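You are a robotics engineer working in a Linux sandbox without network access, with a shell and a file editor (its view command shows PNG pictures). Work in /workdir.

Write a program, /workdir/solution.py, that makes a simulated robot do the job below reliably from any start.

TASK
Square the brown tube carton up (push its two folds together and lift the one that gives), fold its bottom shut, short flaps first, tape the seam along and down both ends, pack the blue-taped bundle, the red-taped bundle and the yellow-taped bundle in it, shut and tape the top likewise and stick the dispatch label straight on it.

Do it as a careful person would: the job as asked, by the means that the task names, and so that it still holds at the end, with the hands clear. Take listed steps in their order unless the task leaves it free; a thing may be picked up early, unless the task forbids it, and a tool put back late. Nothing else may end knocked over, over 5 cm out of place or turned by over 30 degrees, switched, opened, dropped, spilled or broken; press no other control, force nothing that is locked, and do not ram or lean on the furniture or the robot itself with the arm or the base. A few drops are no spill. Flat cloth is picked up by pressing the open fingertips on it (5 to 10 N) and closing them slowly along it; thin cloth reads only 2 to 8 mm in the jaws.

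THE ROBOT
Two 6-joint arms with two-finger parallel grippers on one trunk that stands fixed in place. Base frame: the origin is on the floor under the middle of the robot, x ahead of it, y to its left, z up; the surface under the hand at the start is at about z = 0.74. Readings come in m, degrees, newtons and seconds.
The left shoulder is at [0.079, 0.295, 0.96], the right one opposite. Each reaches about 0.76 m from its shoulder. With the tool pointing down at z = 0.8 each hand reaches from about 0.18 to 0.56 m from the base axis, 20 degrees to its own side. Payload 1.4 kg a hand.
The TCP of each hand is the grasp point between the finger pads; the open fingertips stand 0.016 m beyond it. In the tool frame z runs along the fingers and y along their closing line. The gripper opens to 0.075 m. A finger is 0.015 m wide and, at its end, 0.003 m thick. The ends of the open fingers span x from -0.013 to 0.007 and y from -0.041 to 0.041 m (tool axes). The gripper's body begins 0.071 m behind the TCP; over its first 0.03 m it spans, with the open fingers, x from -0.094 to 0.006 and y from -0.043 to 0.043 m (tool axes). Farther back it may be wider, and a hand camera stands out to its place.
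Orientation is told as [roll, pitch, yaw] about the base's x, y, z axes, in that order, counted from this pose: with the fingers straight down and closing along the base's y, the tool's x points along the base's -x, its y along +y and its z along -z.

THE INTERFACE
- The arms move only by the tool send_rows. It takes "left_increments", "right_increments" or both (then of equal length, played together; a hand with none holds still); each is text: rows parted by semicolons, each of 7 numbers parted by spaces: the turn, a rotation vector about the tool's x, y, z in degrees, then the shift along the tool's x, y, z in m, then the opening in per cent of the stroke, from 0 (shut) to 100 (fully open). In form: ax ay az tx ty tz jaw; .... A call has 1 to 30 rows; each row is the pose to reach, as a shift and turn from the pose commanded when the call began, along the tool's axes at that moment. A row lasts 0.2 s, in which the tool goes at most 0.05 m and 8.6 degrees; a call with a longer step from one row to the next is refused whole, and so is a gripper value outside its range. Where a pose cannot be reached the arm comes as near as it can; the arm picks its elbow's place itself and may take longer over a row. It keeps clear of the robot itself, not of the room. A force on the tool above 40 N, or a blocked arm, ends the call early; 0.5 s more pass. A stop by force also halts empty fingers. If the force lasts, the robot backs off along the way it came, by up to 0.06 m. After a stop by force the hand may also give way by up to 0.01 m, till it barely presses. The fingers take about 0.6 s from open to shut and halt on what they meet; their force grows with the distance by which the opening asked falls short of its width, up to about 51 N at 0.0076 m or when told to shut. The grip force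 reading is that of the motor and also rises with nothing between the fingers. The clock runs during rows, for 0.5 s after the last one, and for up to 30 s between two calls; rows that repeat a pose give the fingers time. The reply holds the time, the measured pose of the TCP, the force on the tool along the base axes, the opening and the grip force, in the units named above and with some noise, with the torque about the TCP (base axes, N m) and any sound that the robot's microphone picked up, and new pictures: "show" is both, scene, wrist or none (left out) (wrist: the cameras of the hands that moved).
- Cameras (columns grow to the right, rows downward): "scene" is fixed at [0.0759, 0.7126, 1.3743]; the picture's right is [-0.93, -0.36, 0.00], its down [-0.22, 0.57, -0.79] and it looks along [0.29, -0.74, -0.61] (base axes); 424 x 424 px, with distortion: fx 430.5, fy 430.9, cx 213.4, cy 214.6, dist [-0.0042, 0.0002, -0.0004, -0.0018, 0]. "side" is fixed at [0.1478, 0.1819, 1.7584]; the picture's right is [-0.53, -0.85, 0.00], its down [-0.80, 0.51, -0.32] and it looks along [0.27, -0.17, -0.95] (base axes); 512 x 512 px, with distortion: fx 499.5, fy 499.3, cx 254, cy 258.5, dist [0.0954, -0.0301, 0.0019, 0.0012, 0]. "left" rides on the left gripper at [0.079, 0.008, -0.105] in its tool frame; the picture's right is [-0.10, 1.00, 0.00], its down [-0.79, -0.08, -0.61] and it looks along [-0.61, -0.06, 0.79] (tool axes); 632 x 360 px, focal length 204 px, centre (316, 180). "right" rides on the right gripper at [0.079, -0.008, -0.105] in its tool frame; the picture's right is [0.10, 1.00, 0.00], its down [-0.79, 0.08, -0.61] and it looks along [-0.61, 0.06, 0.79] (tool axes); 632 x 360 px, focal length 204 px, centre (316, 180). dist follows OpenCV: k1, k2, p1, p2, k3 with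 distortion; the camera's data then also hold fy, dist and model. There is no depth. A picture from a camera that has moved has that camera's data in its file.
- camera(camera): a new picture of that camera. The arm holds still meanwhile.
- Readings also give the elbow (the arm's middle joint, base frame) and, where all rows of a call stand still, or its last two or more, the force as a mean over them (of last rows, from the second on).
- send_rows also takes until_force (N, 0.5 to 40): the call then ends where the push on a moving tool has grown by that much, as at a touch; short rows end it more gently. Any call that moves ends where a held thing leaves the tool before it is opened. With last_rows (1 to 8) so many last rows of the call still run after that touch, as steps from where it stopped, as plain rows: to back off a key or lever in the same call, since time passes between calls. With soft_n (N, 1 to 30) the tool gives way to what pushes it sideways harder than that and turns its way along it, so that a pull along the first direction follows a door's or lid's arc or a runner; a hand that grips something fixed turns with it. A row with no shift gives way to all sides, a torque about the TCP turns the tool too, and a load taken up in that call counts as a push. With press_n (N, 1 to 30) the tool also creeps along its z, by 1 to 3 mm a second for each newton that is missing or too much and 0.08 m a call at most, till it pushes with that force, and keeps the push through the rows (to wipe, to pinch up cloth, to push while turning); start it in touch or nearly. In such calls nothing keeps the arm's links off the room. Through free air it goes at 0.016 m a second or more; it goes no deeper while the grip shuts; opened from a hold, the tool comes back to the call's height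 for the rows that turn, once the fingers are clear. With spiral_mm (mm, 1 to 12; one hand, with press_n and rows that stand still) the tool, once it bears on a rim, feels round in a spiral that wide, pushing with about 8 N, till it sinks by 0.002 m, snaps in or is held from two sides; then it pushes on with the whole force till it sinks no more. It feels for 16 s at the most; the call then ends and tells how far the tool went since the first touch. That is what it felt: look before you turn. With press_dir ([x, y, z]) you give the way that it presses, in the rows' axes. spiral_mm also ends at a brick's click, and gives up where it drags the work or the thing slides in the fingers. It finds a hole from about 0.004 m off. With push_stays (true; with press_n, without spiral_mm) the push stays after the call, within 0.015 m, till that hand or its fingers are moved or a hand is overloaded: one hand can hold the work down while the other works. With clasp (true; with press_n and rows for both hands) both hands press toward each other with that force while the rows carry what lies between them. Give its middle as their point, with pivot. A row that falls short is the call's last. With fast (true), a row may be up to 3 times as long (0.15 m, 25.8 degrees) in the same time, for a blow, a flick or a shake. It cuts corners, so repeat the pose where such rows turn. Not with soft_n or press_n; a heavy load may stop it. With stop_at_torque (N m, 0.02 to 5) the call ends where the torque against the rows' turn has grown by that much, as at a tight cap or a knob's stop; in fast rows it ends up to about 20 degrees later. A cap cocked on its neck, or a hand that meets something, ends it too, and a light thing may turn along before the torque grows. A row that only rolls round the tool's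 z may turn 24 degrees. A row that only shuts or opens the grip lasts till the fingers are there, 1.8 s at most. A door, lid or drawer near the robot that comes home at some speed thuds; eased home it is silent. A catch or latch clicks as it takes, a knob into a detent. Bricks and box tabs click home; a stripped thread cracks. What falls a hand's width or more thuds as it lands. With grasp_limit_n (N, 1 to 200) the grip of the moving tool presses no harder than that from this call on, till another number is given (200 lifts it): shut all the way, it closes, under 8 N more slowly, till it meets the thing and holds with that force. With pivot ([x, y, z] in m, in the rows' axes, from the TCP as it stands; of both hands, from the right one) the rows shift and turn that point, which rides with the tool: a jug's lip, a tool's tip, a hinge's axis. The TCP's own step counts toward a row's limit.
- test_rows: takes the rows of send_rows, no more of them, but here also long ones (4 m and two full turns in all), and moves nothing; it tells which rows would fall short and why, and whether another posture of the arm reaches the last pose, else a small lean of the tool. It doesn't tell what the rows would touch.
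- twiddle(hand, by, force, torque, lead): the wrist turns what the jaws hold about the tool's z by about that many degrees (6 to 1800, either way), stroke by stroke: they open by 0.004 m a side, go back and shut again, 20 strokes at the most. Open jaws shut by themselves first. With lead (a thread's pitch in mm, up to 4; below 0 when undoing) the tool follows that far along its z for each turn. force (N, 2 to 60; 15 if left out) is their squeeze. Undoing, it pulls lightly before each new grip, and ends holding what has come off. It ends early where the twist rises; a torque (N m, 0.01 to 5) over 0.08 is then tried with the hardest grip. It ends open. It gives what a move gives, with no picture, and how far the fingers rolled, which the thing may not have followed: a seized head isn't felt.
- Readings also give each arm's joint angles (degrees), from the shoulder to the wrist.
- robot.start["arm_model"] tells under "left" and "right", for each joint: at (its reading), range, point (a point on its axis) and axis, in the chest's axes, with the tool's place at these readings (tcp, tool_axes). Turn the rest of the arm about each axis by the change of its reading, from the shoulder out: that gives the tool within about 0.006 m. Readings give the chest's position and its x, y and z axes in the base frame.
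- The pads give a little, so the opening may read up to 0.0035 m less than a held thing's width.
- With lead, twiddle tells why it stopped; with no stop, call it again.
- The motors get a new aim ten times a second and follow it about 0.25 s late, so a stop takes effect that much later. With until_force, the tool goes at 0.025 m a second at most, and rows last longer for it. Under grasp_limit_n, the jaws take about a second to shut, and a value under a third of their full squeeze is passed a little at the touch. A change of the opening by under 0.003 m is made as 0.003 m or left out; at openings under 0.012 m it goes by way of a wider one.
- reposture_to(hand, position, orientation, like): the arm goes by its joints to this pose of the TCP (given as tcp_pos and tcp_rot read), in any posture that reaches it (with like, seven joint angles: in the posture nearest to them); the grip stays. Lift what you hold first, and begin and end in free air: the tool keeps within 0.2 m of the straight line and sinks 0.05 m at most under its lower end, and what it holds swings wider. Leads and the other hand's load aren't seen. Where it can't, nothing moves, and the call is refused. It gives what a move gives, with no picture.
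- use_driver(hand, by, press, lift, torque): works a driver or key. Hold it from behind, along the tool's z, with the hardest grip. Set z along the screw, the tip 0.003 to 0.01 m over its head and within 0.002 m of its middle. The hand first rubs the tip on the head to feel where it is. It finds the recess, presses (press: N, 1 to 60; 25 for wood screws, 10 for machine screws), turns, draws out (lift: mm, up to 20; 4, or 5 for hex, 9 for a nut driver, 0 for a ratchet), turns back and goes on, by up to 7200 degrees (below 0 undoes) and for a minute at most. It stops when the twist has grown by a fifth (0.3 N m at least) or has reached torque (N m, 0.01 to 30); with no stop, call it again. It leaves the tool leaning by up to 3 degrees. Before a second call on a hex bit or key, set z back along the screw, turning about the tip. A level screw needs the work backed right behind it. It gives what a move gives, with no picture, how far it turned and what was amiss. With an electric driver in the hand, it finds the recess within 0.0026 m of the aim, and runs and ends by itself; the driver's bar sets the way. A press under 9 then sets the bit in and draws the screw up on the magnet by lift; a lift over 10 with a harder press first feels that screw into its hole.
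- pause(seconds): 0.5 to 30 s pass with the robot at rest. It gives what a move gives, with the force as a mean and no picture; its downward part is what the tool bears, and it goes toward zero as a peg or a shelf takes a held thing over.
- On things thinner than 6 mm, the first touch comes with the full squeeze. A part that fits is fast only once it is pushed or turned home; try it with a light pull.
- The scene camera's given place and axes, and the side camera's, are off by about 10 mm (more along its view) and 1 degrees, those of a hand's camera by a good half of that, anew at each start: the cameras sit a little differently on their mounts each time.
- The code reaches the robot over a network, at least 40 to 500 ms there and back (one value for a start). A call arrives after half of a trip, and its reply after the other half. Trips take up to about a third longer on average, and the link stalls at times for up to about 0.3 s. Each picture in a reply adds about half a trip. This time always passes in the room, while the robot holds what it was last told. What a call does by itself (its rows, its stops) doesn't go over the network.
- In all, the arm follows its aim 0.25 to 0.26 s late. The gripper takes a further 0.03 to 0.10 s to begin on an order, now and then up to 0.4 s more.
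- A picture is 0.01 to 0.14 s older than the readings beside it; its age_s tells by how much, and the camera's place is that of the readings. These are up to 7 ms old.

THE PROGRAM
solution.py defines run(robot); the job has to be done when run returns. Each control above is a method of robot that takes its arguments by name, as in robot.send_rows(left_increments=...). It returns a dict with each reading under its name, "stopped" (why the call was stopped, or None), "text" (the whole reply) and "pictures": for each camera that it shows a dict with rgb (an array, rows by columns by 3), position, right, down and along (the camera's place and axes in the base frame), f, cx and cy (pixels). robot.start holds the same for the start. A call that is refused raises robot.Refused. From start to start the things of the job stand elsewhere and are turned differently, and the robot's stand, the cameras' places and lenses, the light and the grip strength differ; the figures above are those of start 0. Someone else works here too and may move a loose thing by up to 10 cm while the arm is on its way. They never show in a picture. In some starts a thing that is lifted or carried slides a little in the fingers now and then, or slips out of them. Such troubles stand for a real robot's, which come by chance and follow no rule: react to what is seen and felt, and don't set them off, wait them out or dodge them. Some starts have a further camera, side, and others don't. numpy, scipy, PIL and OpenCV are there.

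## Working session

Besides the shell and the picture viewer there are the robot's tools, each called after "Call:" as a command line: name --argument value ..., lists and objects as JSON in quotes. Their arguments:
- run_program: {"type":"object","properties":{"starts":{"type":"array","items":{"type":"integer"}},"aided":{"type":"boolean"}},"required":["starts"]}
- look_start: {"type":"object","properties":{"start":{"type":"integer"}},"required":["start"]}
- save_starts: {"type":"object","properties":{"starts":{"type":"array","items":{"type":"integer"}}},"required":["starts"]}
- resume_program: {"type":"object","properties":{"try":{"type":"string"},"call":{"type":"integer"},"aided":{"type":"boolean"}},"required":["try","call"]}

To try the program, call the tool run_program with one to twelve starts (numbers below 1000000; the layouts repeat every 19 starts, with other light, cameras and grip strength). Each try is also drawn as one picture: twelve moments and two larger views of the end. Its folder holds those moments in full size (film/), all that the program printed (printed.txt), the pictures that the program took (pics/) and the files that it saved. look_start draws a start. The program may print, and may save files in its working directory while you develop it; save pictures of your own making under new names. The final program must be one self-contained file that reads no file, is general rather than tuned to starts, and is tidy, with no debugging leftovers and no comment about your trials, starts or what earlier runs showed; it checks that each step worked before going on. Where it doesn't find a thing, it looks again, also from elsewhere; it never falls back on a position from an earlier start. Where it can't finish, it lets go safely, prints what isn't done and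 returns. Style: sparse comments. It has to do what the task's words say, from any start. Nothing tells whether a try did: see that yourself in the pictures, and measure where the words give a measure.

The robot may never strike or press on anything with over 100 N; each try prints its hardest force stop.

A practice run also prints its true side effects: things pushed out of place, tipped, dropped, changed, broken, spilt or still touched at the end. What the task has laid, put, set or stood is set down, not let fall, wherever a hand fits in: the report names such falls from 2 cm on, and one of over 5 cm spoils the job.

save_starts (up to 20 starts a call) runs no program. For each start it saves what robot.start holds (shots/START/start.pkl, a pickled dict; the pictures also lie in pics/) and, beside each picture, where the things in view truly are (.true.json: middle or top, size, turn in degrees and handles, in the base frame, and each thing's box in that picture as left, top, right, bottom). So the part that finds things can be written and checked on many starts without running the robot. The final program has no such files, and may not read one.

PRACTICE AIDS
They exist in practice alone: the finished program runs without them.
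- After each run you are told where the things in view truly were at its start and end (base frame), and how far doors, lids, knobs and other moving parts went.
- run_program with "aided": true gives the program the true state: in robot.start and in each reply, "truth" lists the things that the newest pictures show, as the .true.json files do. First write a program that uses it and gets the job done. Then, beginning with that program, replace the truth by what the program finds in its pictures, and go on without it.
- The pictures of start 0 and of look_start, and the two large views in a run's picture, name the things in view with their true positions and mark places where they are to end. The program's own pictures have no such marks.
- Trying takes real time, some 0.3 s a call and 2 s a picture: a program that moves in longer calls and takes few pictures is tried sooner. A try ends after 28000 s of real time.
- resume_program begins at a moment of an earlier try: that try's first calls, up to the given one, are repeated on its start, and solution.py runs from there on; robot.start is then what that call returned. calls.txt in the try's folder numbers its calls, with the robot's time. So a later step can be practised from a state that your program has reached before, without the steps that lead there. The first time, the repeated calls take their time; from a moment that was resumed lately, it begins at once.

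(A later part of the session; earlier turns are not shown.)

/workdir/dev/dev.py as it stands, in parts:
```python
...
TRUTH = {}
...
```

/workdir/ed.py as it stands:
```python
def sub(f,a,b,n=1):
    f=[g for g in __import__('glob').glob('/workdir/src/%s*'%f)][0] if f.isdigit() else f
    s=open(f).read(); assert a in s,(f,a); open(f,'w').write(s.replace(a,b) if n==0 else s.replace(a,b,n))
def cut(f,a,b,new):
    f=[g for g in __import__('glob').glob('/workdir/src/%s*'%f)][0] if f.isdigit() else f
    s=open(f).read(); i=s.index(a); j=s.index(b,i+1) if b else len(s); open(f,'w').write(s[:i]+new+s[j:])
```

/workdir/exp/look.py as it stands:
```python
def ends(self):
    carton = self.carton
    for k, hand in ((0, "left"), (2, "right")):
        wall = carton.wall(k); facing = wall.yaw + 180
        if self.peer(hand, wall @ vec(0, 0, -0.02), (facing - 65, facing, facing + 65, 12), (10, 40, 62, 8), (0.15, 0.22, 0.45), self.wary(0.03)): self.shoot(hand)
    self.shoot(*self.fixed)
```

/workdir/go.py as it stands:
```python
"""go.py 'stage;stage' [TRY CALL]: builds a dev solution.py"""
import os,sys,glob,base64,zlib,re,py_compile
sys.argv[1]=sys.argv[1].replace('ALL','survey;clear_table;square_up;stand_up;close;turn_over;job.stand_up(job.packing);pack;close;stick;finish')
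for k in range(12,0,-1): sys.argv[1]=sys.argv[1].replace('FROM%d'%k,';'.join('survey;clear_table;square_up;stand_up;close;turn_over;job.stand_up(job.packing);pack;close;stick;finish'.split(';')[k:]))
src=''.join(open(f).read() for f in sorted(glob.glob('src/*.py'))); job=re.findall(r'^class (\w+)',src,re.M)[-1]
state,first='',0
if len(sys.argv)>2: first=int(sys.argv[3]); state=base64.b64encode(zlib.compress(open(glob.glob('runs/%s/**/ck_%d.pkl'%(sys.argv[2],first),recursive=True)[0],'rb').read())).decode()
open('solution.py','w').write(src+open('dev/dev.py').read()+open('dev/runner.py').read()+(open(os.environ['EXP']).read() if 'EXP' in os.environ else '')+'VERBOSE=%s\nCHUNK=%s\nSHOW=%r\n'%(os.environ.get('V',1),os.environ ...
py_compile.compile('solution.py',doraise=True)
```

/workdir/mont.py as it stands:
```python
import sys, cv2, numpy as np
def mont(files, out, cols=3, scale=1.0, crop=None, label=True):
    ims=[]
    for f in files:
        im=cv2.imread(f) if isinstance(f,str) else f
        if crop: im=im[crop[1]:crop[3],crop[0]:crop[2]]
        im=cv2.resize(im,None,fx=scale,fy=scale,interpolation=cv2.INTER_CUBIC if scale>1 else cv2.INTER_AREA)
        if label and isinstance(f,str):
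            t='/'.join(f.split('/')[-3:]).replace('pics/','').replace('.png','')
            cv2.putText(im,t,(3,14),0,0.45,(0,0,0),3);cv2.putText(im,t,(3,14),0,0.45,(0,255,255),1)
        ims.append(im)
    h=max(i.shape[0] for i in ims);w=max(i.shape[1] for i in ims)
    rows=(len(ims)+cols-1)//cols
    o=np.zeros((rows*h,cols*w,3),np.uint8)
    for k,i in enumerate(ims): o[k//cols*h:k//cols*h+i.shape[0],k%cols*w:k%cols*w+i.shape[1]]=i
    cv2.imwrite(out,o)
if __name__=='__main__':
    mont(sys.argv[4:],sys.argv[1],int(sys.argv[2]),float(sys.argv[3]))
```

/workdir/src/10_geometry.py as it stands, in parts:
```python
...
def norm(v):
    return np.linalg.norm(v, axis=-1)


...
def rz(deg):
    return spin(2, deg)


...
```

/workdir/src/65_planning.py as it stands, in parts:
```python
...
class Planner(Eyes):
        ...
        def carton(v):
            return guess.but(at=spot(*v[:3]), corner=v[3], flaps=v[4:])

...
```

```bash
cd /workdir && grep "LAY_TAPE" runs/123_start13/log.txt | head -3; EXP=exp/look.py CHUNK=2 python3 go.py 'setattr(job,"taped",lambda:True);job.lay_tape(job.best(job.taping,job.carton).c.lean);ends(job)' 123_start13 $(grep "LAY_TAPE" runs/123_start13/log.txt | sed -n 3p | awk '{print $1}')
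```

```text
 309 LAY_TAPE 2.0160399181975235  t=565
 335 LAY_TAPE 1.0167709454044815  t=606
 623 LAY_TAPE -5.9814665908906655  t=1148
```

Call:
resume_program --try "123_start13" --call 623 --aided true

```text
start 13: the program crashed; ended at 1149 s after 0 calls; force stops 0; side effects: tc gun is still touched; picture: runs/124_start13/film.png
truly, at the start (base frame, m): brown tube carton middle [0.278, -0.198, 0.742], turned -98.0 degrees; blue-taped bundle middle [0.354, 0.005, 0.758], turned -93.0 degrees; brown tube carton inside top [0.234, -0.192, 0.823], turned -98.0 degrees; red-taped bundle middle [0.38, 0.065, 0.758], turned -90.0 degrees; yellow-taped bundle middle [0.433, 0.158, 0.758], turned -77.0 degrees; dispatch label middle [0.52, -0.439, 0.815], turned -74.0 degrees; brown tube carton back top flap middle [0.345, -0.37, 0.751], turned to 0.0 degrees (shut 90.0, open 0.0); brown tube carton back wall middle [0.255, -0.356, 0.751], turned to 178.0 degrees (shut 90.0, open 0.0); brown tube carton front top flap middle [0.368, -0.211, 0.742], turned to 0.0 degrees (shut 90.0, open 0.0); brown tube carton left top flap middle [0.37, -0.171, 0.748], turned to 0.0 degrees (shut 90.0, open 0.0); brown tube carton left wall middle [0.283, -0.158, 0.748], turned to 2.0 degrees (shut 90.0, open 0.0); brown tube carton back bottom flap middle [0.164, -0.343, 0.751], turned to 0.0 degrees (shut 90.0, open 0.0); brown tube carton front bottom flap middle [0.187, -0.185, 0.742], turned to 0.0 degrees (shut 90.0, open 0.0); brown tube carton left bottom flap middle [0.197, -0.146, 0.748], turned to 0.0 degrees (shut 90.0, open 0.0); label feeder middle [0.545, -0.432, 0.777], turned -74.0 degrees; blue tape gun middle [0.343, -0.598, 0.769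], turned 5.0 degrees
truly, at the end (base frame, m): brown tube carton middle [0.31, -0.233, 0.792], turned 124.0 degrees; blue-taped bundle middle [0.348, -0.218, 0.765], turned 33.0 degrees; brown tube carton inside top [0.377, -0.187, 0.748], turned 124.0 degrees; red-taped bundle middle [0.426, -0.159, 0.765], turned -146.0 degrees; yellow-taped bundle middle [0.389, -0.19, 0.765], turned -146.0 degrees; dispatch label middle [0.52, -0.439, 0.815], turned -74.0 degrees; blue tape gun middle [0.31, -0.575, 0.796], turned 69.0 degrees; label feeder middle [0.545, -0.432, 0.777], turned -74.0 degrees; brown tube carton left wall middle [0.446, -0.288, 0.792], turned to 90.0 degrees (shut 90.0, open 0.0); brown tube carton left bottom flap middle [0.423, -0.254, 0.745], turned to 89.7 degrees (shut 90.0, open 0.0); brown tube carton left top flap middle [0.423, -0.254, 0.841], turned to 86.9 degrees (shut 90.0, open 0.0); brown tube carton front top flap middle [0.335, -0.216, 0.87], turned to 48.0 degrees (shut 90.0, open 0.0); brown tube carton front bottom flap middle [0.343, -0.21, 0.742], turned to 90.0 degrees (shut 90.0, open 0.0)
truly, parts that move: brown tube carton back top flap turns from 90 (shut) to 0 (open) degrees: 0 at the start, -0.8 to 81.8 on the way, 46.4 at the end; brown tube carton back wall turns from 90 (shut) to 0 (open) degrees: 178 at the start, 55.5 to 178 on the way, 90 at the end; brown tube carton front top flap turns from 90 (shut) to 0 (open) degrees: 0 at the start, -6.5 to 80 on the way, 48 at the end; brown tube carton left top flap turns from 90 (shut) to 0 (open) degrees: 0 at the start, -3.3 to 104.2 on the way, 86.9 at the end; brown tube carton left wall turns from 90 (shut) to 0 (open) degrees: 2 at the start, 2 to 124.5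 on the way, 90 at the end; brown tube carton back bottom flap turns from 90 (shut) to 0 (open) degrees: 0 at the start, -9.5 to 90.3 on the way, 90 at the end; brown tube carton front bottom flap turns from 90 (shut) to 0 (open) degrees: 0 at the start, -1.5 to 90.3 on the way, 90 at the end; brown tube carton left bottom flap turns from 90 (shut) to 0 (open) degrees: 0 at the start, -1.5 to 106 on the way, 89.7 at the end
Traceback (most recent call last):
  File "solution.py", line 2500, in run
    log("%4d == %s" % (robot.n, stage)); save("ck_%d.pkl" % robot.n, state_of(job)); exec(stage if "(" in stage else "job.%s()" % stage)
                                         ~~~~^^^^^^^^^^^^^^^^^^^^^^^^^^^^^^^^^^^^^^
  File "solution.py", line 2385, in save
    def save(name, o): pickle.dump(pack(o), open(name, "wb"))
                       ~~~~~~~~~~~^^^^^^^^^^^^^^^^^^^^^^^^^^^
_pickle.PicklingError: Can't pickle <function <lambda> at 0x7efe5e1d0400>: import of module '<run_path>' failed

Traceback (most recent call last):
  File "solution.py", line 2503, in run
    log("%4d END t=%.0f cpu=%.0f" % (robot.n, robot.t, time.process_time() - t)); save("ck_%d.pkl" % robot.n, state_of(job)); save("truth.pkl", TRUTH)
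                                                                                  ~~~~^^^^^^^^^^^^^^^^^^^^^^^^^^^^^^^^^^^^^^
  File "solution.py", line 2385, in save
    def save(name, o): pickle.dump(pack(o), open(name, "wb"))
                       ~~~~~~~~~~~^^^^^^^^^^^^^^^^^^^^^^^^^^^
_pickle.PicklingError: Can't pickle <function <lambda> at 0x7efe5e1d0400>: import of module '<run_path>' failed
```

```bash
cd /workdir && echo 'Labelling.taped = lambda self: True' >> exp/look.py && EXP=exp/look.py CHUNK=2 python3 go.py 'job.lay_tape(-5.98);ends(job)' 123_start13 623
```

```text
(no output)
```

Call:
resume_program --try "123_start13" --call 623 --aided true

```text
start 13: the program ran to its end; ended at 1182 s after 21 calls; force stops 0; side effects: tube carton back top is still touched; tube carton front top is still touched; tc gun is still touched; picture: runs/125_start13/film.png
truly, at the start (base frame, m): brown tube carton middle [0.278, -0.198, 0.742], turned -98.0 degrees; blue-taped bundle middle [0.354, 0.005, 0.758], turned -93.0 degrees; brown tube carton inside top [0.234, -0.192, 0.823], turned -98.0 degrees; red-taped bundle middle [0.38, 0.065, 0.758], turned -90.0 degrees; yellow-taped bundle middle [0.433, 0.158, 0.758], turned -77.0 degrees; dispatch label middle [0.52, -0.439, 0.815], turned -74.0 degrees; brown tube carton back top flap middle [0.345, -0.37, 0.751], turned to 0.0 degrees (shut 90.0, open 0.0); brown tube carton back wall middle [0.255, -0.356, 0.751], turned to 178.0 degrees (shut 90.0, open 0.0); brown tube carton front top flap middle [0.368, -0.211, 0.742], turned to 0.0 degrees (shut 90.0, open 0.0); brown tube carton left top flap middle [0.37, -0.171, 0.748], turned to 0.0 degrees (shut 90.0, open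 0.0); brown tube carton left wall middle [0.283, -0.158, 0.748], turned to 2.0 degrees (shut 90.0, open 0.0); brown tube carton back bottom flap middle [0.164, -0.343, 0.751], turned to 0.0 degrees (shut 90.0, open 0.0); brown tube carton front bottom flap middle [0.187, -0.185, 0.742], turned to 0.0 degrees (shut 90.0, open 0.0); brown tube carton left bottom flap middle [0.197, -0.146, 0.748], turned to 0.0 degrees (shut 90.0, open 0.0); label feeder middle [0.545, -0.432, 0.777], turned -74.0 degrees; blue tape gun middle [0.343, -0.598, 0.769], turned 5.0 degrees
truly, at the end (base frame, m): brown tube carton middle [0.31, -0.233, 0.792], turned 124.0 degrees; blue-taped bundle middle [0.348, -0.218, 0.765], turned 33.0 degrees; red-taped bundle middle [0.426, -0.159, 0.765], turned -146.0 degrees; yellow-taped bundle middle [0.389, -0.19, 0.765], turned -146.0 degrees; dispatch label middle [0.52, -0.439, 0.815], turned -74.0 degrees; brown tube carton right top flap middle [0.332, -0.12, 0.839], turned to 90.0 degrees (shut 90.0, open 0.0); brown tube carton right wall middle [0.309, -0.086, 0.792], turned to 90.0 degrees (shut 90.0, open 0.0); blue tape gun middle [0.48, -0.335, 0.993], turned -51.0 degrees; brown tube carton back top flap middle [0.411, -0.164, 0.843], turned to 90.3 degrees (shut 90.0, open 0.0); brown tube carton front top flap middle [0.343, -0.21, 0.843], turned to 90.3 degrees (shut 90.0, open 0.0); brown tube carton back wall middle [0.445, -0.141, 0.792], turned to 90.0 degrees (shut 90.0, open 0.0); brown tube carton left top flap middle [0.423, -0.254, 0.839], turned to 90.0 degrees (shut 90.0, open 0.0); brown tube carton left bottom flap middle [0.423, -0.254, 0.745], turned to 89.7 degrees (shut 90.0, open 0.0); brown tube carton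 left wall middle [0.446, -0.288, 0.792], turned to 90.0 degrees (shut 90.0, open 0.0); label feeder middle [0.545, -0.432, 0.777], turned -74.0 degrees; leaflet middle [0.65, -0.122, 0.873], turned -94.0 degrees
truly, parts that move: brown tube carton back top flap turns from 90 (shut) to 0 (open) degrees: 0 at the start, 0 to 90.3 on the way, 90.3 at the end; brown tube carton back wall turns from 90 (shut) to 0 (open) degrees: 178 at the start, 90 to 178 on the way, 90 at the end; brown tube carton front top flap turns from 90 (shut) to 0 (open) degrees: 0 at the start, 0 to 90.3 on the way, 90.3 at the end; brown tube carton left top flap turns from 90 (shut) to 0 (open) degrees: 0 at the start, 0 to 90 on the way, 90 at the end; brown tube carton left wall turns from 90 (shut) to 0 (open) degrees: 2 at the start, 2 to 90 on the way, 90 at the end; brown tube carton back bottom flap turns from 90 (shut) to 0 (open) degrees: 0 at the start, 0 to 0 on the way, 0 at the end; brown tube carton front bottom flap turns from 90 (shut) to 0 (open) degrees: 0 at the start, 0 to 0 on the way, 0 at the end; brown tube carton left bottom flap turns from 90 (shut) to 0 (open) degrees: 0 at the start, 0 to 89.7 on the way, 89.7 at the end
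ay_tape
    up = self.draw(m, UP_THE_END)
  File "solution.py", line 2419, in g
    try: r = f(self, *a, **k)
             ~^^^^^^^^^^^^^^^
  File "solution.py", line 1951, in draw
    self.move(0.035, 15, right=pushing("right", m.gun(x, z, tilt), toward(self.carton.at, self.firmness * along, 0, -down), m.roller))
    ~~~~~~~~~^^^^^^^^^^^^^^^^^^^^^^^^^^^^^^^^^^^^^^^^^^^^^^^^^^^^^^^^^^^^^^^^^^^^^^^^^^^^^^^^^^^^^^^^^^^^^^^^^^^^^^^^^^^^^^^^^^^^^^^^^
  File "solution.py", line 2419, in g
    try: r = f(self, *a, **k)
             ~^^^^^^^^^^^^^^^
  File "solution.py", line 479, in move
    self.send(rows)
    ~~~~~~~~~^^^^^^
  File "solution.py", line 2469, in told
    g, b = TRUTH["blue tape gun"], TRUTH["brown tube carton inside"]; est = self.tool("right") @ self.grips[GUN.name].inv()
                                   ~~~~~^^^^^^^^^^^^^^^^^^^^^^^^^^^^
KeyError: 'brown tube carton inside'
```

```bash
cd /workdir && R=$(ls runs | tail -1); ./rg $R 623 900 110 "plan \|^ *[0-9]* [LR]\[" | grep -A60 "true \[1[01][0-9] " | sed 's/ n\[.*| est.*| f/ f/' | tr '\n' ';' | cut -c1-2000; P=runs/$R/pics; python3 mont.py v/m.png 2 1.2 $(ls $P/*left.png | tail -1) $(ls $P/*right.png | tail -1)
```

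```text
(no output)
```

View /workdir/v/m.png

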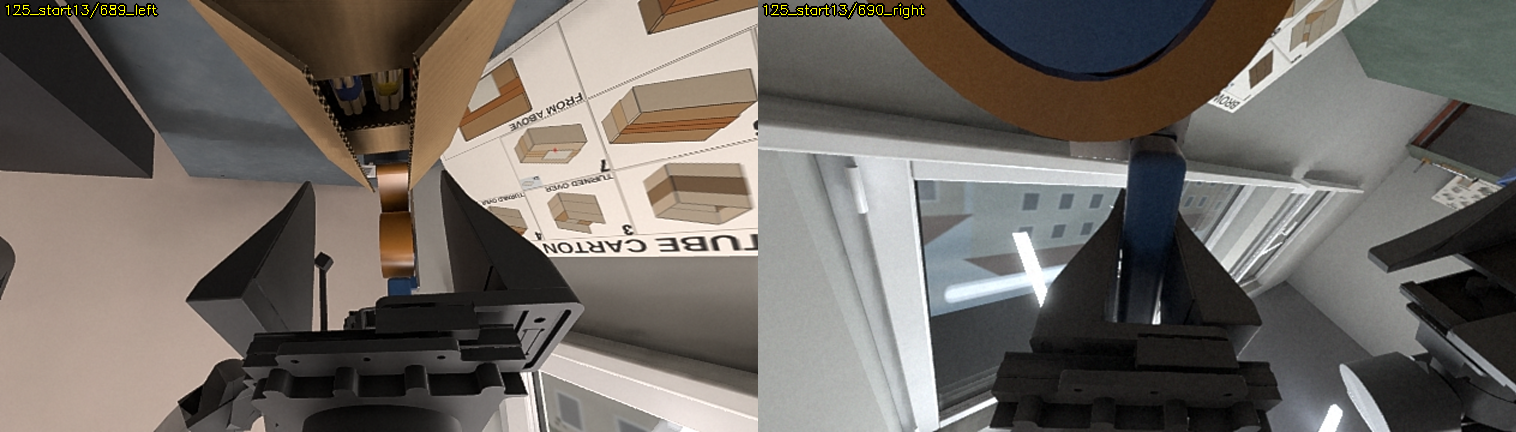

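```bash
cd /workdir && cat > p.py <<'E'
from ed import *
sub('/workdir/dev/runner.py','g, b = TRUTH["blue tape gun"], TRUTH["brown tube carton inside"];','g, b = TRUTH["blue tape gun"], dict(TRUTH["brown tube carton"]); b["top"] = min([b["centre"] + rz(b["yaw"]) @ (0, s, 0) for s in (0.0818, -0.0818)], key=lambda p: norm(p - self.carton.at.p));')
E
./py p.py; EXP=exp/look.py CHUNK=2 python3 go.py 'job.lay_tape(-5.98);ends(job)' 123_start13 623
```

```text
(no output)
```

Call:
resume_program --try "123_start13" --call 623 --aided true

```text
start 13: the program ran to its end; ended at 1335 s after 133 calls; force stops 0; side effects: none; picture: runs/126_start13/film.png
truly, at the start (base frame, m): brown tube carton middle [0.278, -0.198, 0.742], turned -98.0 degrees; blue-taped bundle middle [0.354, 0.005, 0.758], turned -93.0 degrees; brown tube carton inside top [0.234, -0.192, 0.823], turned -98.0 degrees; red-taped bundle middle [0.38, 0.065, 0.758], turned -90.0 degrees; yellow-taped bundle middle [0.433, 0.158, 0.758], turned -77.0 degrees; dispatch label middle [0.52, -0.439, 0.815], turned -74.0 degrees; brown tube carton back top flap middle [0.345, -0.37, 0.751], turned to 0.0 degrees (shut 90.0, open 0.0); brown tube carton back wall middle [0.255, -0.356, 0.751], turned to 178.0 degrees (shut 90.0, open 0.0); brown tube carton front top flap middle [0.368, -0.211, 0.742], turned to 0.0 degrees (shut 90.0, open 0.0); brown tube carton left top flap middle [0.37, -0.171, 0.748], turned to 0.0 degrees (shut 90.0, open 0.0); brown tube carton left wall middle [0.283, -0.158, 0.748], turned to 2.0 degrees (shut 90.0, open 0.0); brown tube carton back bottom flap middle [0.164, -0.343, 0.751], turned to 0.0 degrees (shut 90.0, open 0.0); brown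 tube carton front bottom flap middle [0.187, -0.185, 0.742], turned to 0.0 degrees (shut 90.0, open 0.0); brown tube carton left bottom flap middle [0.197, -0.146, 0.748], turned to 0.0 degrees (shut 90.0, open 0.0); label feeder middle [0.545, -0.432, 0.777], turned -74.0 degrees; blue tape gun middle [0.343, -0.598, 0.769], turned 5.0 degrees
truly, at the end (base frame, m): brown tube carton middle [0.31, -0.233, 0.792], turned 124.0 degrees; dispatch label middle [0.52, -0.439, 0.815], turned -74.0 degrees; brown tube carton left top flap middle [0.423, -0.254, 0.839], turned to 90.0 degrees (shut 90.0, open 0.0); brown tube carton right top flap middle [0.332, -0.12, 0.839], turned to 90.0 degrees (shut 90.0, open 0.0); brown tube carton left wall middle [0.446, -0.288, 0.792], turned to 90.0 degrees (shut 90.0, open 0.0); brown tube carton right wall middle [0.309, -0.087, 0.792], turned to 90.0 degrees (shut 90.0, open 0.0); brown tube carton front top flap middle [0.343, -0.21, 0.843], turned to 90.2 degrees (shut 90.0, open 0.0); brown tube carton back top flap middle [0.412, -0.164, 0.843], turned to 90.3 degrees (shut 90.0, open 0.0); label feeder middle [0.545, -0.432, 0.777], turned -74.0 degrees; brown tube carton back wall middle [0.445, -0.141, 0.792], turned to 90.0 degrees (shut 90.0, open 0.0); blue tape gun middle [0.311, -0.575, 0.769], turned 69.0 degrees; leaflet middle [0.65, -0.122, 0.873], turned -94.0 degrees
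truly, parts that move: brown tube carton back top flap turns from 90 (shut) to 0 (open) degrees: 0 at the start, 0 to 90.3 on the way, 90.3 at the end; brown tube carton back wall turns from 90 (shut) to 0 (open) degrees: 178 at the start, 90 to 178 on the way, 90 at the end; brown tube carton front top flap turns from 90 (shut) to 0 (open) degrees: 0 at the start, 0 to 90.3 on the way, 90.2 at the end; brown tube carton left top flap turns from 90 (shut) to 0 (open) degrees: 0 at the start, 0 to 90 on the way, 90 at the end; brown tube carton left wall turns from 90 (shut) to 0 (open) degrees: 2 at the start, 2 to 90 on the way, 90 at the end; brown tube carton back bottom flap turns from 90 (shut) to 0 (open) degrees: 0 at the start, 0 to 0 on the way, 0 at the end; brown tube carton front bottom flap turns from 90 (shut) to 0 (open) degrees: 0 at the start, 0 to 0 on the way, 0 at the end; brown tube carton left bottom flap turns from 90 (shut) to 0 (open) degrees: 0 at the start, 0 to 89.7 on the way, 89.7 at the end
```

```bash
cd /workdir && R=$(ls runs | tail -1); ./rg $R 623 900 110 "plan \|^ *[0-9]* [LR]\[" | grep -A70 "true \[1[01][0-9] " | sed 's/ n\[.*| est.*| f/ f/; s/^ *[0-9]* true//' | tr '\n' ';' | cut -c1-2000; P=runs/$R/pics; python3 mont.py v/m.png 2 1.2 $(ls $P/*left.png | tail -1) $(ls $P/*right.png | tail -1)
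```

```text
 [107 0 17] h32 f[1.1 1. -6.] ; [110 0 18] h29 f[0.5 0.7 -7.3] ; [115 -1 16] h30 f[0.5 0.5 -3.] ; [127 -5 18] h31 f[-0.6 -0. -1.2] ; [136 -4 15] h31 f[-0.6 0.2 -0.5] ; [143 -3 11] h30 f[0.3 0.5 0.6] ; [149 -3 4] h29 f[0.1 0.4 0.3] ; [151 -4 -7] h30 f[-0.7 -0.2 -0.4] ; [143 -2 -12] h29 f[-0.2 0.3 0.1] ; [134 0 -7] h28 f[-0.7 -0.1 -0.1] ; [136 1 -9] h29 f[-3.6 -0.8 -1.3] ; <717 heard: rip; [135 1 -9] h29 f[-4.5 -0.5 -0.5] ; [134 2 -11] h29 f[-7.3 -1.2 -1.6] ; <719 heard: rip; [136 1 -24] h29 f[-7.1 -1.1 -1.4] ; <720 heard: rip; [136 1 -37] h29 f[-7. -1.1 -1.4] ; <721 heard: snap, rip; [134 2 -49] h29 f[-7.3 -1.3 -1.7] ; [134 1 -55] h29 f[-7.3 -1.3 -1.6] ; [134 2 -56] h32 f[-8.6 -2.5 -3.4] ; [135 2 -57] h36 f[-6.5 -1.4 -1.7] ; [136 2 -56] h39 f[-6.6 -1.6 -2.4] ; [134 2 -54] h42 f[-5.4 -0.8 -1.1] ; [134 2 -54] h46 f[-6.2 -1.7 -2.7] ; <728 heard: snap; [136 1 -55] h49 f[-6.4 -2.1 -3.5] ; [135 1 -54] h51 f[-6.2 -2. -3.3] ; [136 1 -54] h51 f[-4.3 -1.3 -2.6] ; [137 0 -56] h51 f[-2.2 -0.1 -1.4] ; [137 0 -56] h51 f[-0.7 -0.2 -1.2] ; [147 -4 -57] h53 f[0.2 1.4 -0.1] ; [164 -4 -52] h55 f[0.5 1.9 0.6] ; [178 -3 -46] h57 f[0.6 2.4 0.8] ; 747 check tape gun True (0.322 -0.576 70.0) true(0.311 -0.575 0.769 69.0); 750 inspect True C(0.380 -0.181 125.5) c90 f[90 91 90 91] share [0.87] n 347 true(0.310 -0.233 0.792 124.0); 750 taped True ; 750 == ends(job); 756 END t=1334 cpu=3;
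```

View /workdir/v/m.png

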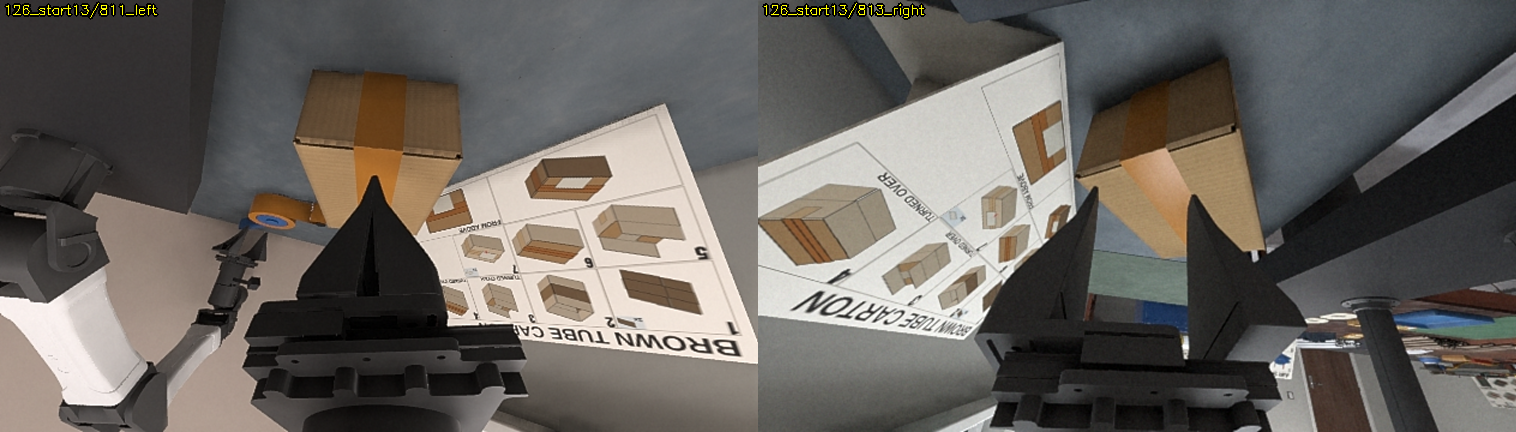

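```bash
cd /workdir && for s in 0 2 9 10 11 13 17; do echo -n "$s: "; grep -B1 -E "true \[ *1[2-5][0-9] +-?[0-9]+ +-[3-6][0-9]\] h(2|3)[0-9]" runs/123_start$s/log.txt | sed 's/send_rows> //; s/ n\[.*| est.*| f/ f/; s/  */ /g' | grep -v "^--" | head -4 | tr '\n' ';' | cut -c1-300; echo; done; ./rg 123_start0 905 914 170; ./rg 123_start10 1205 1224 170 "plan "; ./rg 123_start17 360 364 170;  ./rg 123_start17 826 832 200
```

```text
0:  <601 heard: rip; 601 true [135 14 -54] h28 f[-3.5 0.9 0.2] ;

2:  353 true [134 -14 -4] h28 f[-5.7 -0.3 -1.4] ; 354 true [134 -15 -49] h28 f[-4.5 0.5 -0.4] ;

9:  <332 heard: rip; 332 true [134 11 -57] h28 f[-6.1 -1. -1.1] ;

10:  <858 heard: rip; 858 true [135 1 -55] h28 f[-7. -1.6 -1.7] ;

11:  <585 heard: rip; 585 true [130 -4 -50] h29 f[-4.9 0.2 -0.3] ;

13:  <372 heard: rip; 372 true [135 -3 -53] h28 f[-5.7 -0.1 -0.8] ; <660 heard: rip, snap, rip; 660 true [135 -3 -54] h29 f[-6.8 -1.1 -1.1] ;

17:  <483 heard: rip; 483 true [134 -1 -54] h30 f[-6.6 -1.1 -1.3] ; <771 heard: rip, snap, rip; 771 true [135 7 -52] h28 f[-5.4 -0.2 -0.7] ;

 906 grip tape gun [0.1 2. -1.1 0.9 -0.5 0.7] share 0.52 n 210 est [0.56 -0.155 0.999] true(0.551 -0.138 0.999 -34.0) tilt 90
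 907 L[351 -13 906.8] f[0.5 -0.6 -0.9] w75.1 r(430 1 765 -124)
 908 L[340 -5 874.6] f[0.5 -0.8 -5.1] w75.1 bt59 ft57 lt88 rt88
 909 L[339 -4 863.7] f[1.5 -1. -9.] w56.0 bt73 ft71
 910 L[339 -1 850.7] f[0.5 -0.1 -9.1] w43.5 bt85 ft85 lt89
 911 L[338 -2 845.3] f[2.3 -1.9 -12.4] w33.6 bt90 ft90 rt90
 912 L[339 -3 845.1] f[6.5 -5.4 -19.6] w27.0 
 913 L[339 -3 845.0] f[7.4 -6.1 -20.9] w27.0 
 <914 left hand out of reach, approached as far as the arm can: row 4 (row 4: the arm would meet the robot's body; short by 0.014 m and 
 914 L[338 1 840.1] f[0. 0. 0.] w27.0 
 914 TROUBLE in move: a move was cut short (out of reach)
 914 FREE_HANDS t=1606
1205 L[407 -122 884.2] f[-0.1 1.1 0.9] w0.0 
1208 inspect True C(0.337 -0.161 114.0) c91 f[90 91 90 91] share [0.78] n 349 true(0.277 -0.195 0.792 113.0)
 <1209 heard: rip, rip, rip, rip
 <1210 heard: rip
1210 true [106 0 11] h35 n[0 0] | est [104 0 8] h36 | f[0.6 0.1 -5.5] 
1211 L[353 -148 851.6] f[-0. -1.6 -1.6] w0.0 
1212 L[354 -150 845.9] f[-0.2 0.3 -11.5] w0.0 
1213 L[357 -149 844.5] f[-0.2 0.1 -15.5] w0.0 
 <1214 right hand out of reach, approached as far as the arm can: row 4 (row 4: the arm would meet the other arm; short by 0.009 m and 1.
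1214 true [113 0 17] h31 n[0 0] | est [111 0 13] h33 | f[-2.3 -1.8 -4.5] 
1214 TROUBLE in move: a move was cut short (out of reach)
1214 FREE_HANDS t=2229
1216 true [113 0 17] h31 n[0 0] | est [111 0 14] h33 | f[-2.3 -1.9 -4.5] 
1218 true [115 16 47] h31 n[0 0] | est [111 17 46] h33 | f[0.4 -0.3 0.8] 
 <1219 heard: snap
 <1221 the right forearm leant on something, up to 19 N | stopped in row 14 (right hand): the arm was blocked; the commanded pose is now 
1221 true [-327 -28 17] h178 n[11 56] | est [-337 -29 20] h178 | f[0.1 -0.4 -2.6] 
1221 TROUBLE in move: a move was cut short (stopped in row 14 (right hand): the ar
1221 FREE_HANDS t=2254
 <1224 the right forearm leant on something, up to 14 N | stopped in row 3 (right hand): the arm was blocked; the commanded pose is now t
1224 true [-324 -3 -29] h169 n[10 56] | est [-332 -3 -28] h169 | f[0.1 -0.5 -2.5] 
1224 TROUBLE in move: a move was cut short (stopped in row 3 (right hand): the arm
1224 FREE_HANDS t=2257
 360 L[400 -29 926.4] f[0.1 -0.1 -9.4] w43.4 bb88 fb88
 361 L[402 -33 924.0] f[1.1 -0.7 -11.] w33.6 bb90 fb90
 362 L[409 -39 923.4] f[0.3 0. -11.3] w26.4 
 363 L[409 -41 922.9] f[-0.3 0.5 -11.] w26.4 
 <364 stopped in row 2 (left hand): the arm was blocked (hand on something outside)
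 364 L[427 -55 947.9] f[0. 0. 0.] w26.6 gun(610 -159 1041 -51) bb74 fb71
 364 TROUBLE in move: a move was cut short (stopped in row 2 (left hand): the arm 
 364 FREE_HANDS t=567
 826 grip tape gun [1.1 0.2 1.5 0.1 -2.4 -0.2] share 0.50 n 217 est [0.586 -0.171 0.999] true(0.588 -0.160 1.001 -25.0) tilt 92
 827 L[386 -25 906.7] f[0.8 -0.4 -1.] w74.9 
 828 L[363 -4 853.1] f[0.1 -0.2 -0.7] w74.9 
 829 L[360 -1 846.9] f[3.2 -2.3 -8.4] w55.9 
 830 L[358 -5 845.4] f[6.4 -4.2 -15.7] w43.7 
 831 L[359 -7 845.0] f[10.1 -6.6 -21.4] w34.6 
 <832 stopped in row 1 (left hand): the force on the tool passed its limit at 40 N (the readings are from after the stop); the commanded
 832 L[372 -20 849.6] f[0. 0. 0.] w26.4 gun(575 -162 967 -46) car(395 -140 792 146)
 832 TROUBLE in move: a move was cut short (stopped in row 1 (left hand): the forc
 832 FREE_HANDS t=1337
```

```bash
cd /workdir && wc -l src/*.py
```

```text
   197 src/10_geometry.py
   174 src/20_arm.py
   161 src/30_motion.py
   221 src/40_sight.py
   138 src/50_things.py
   228 src/60_looking.py
   318 src/65_planning.py
   267 src/70_opening.py
   350 src/80_closing.py
   269 src/90_packing.py
    16 src/95_run.py
  2339 total
```

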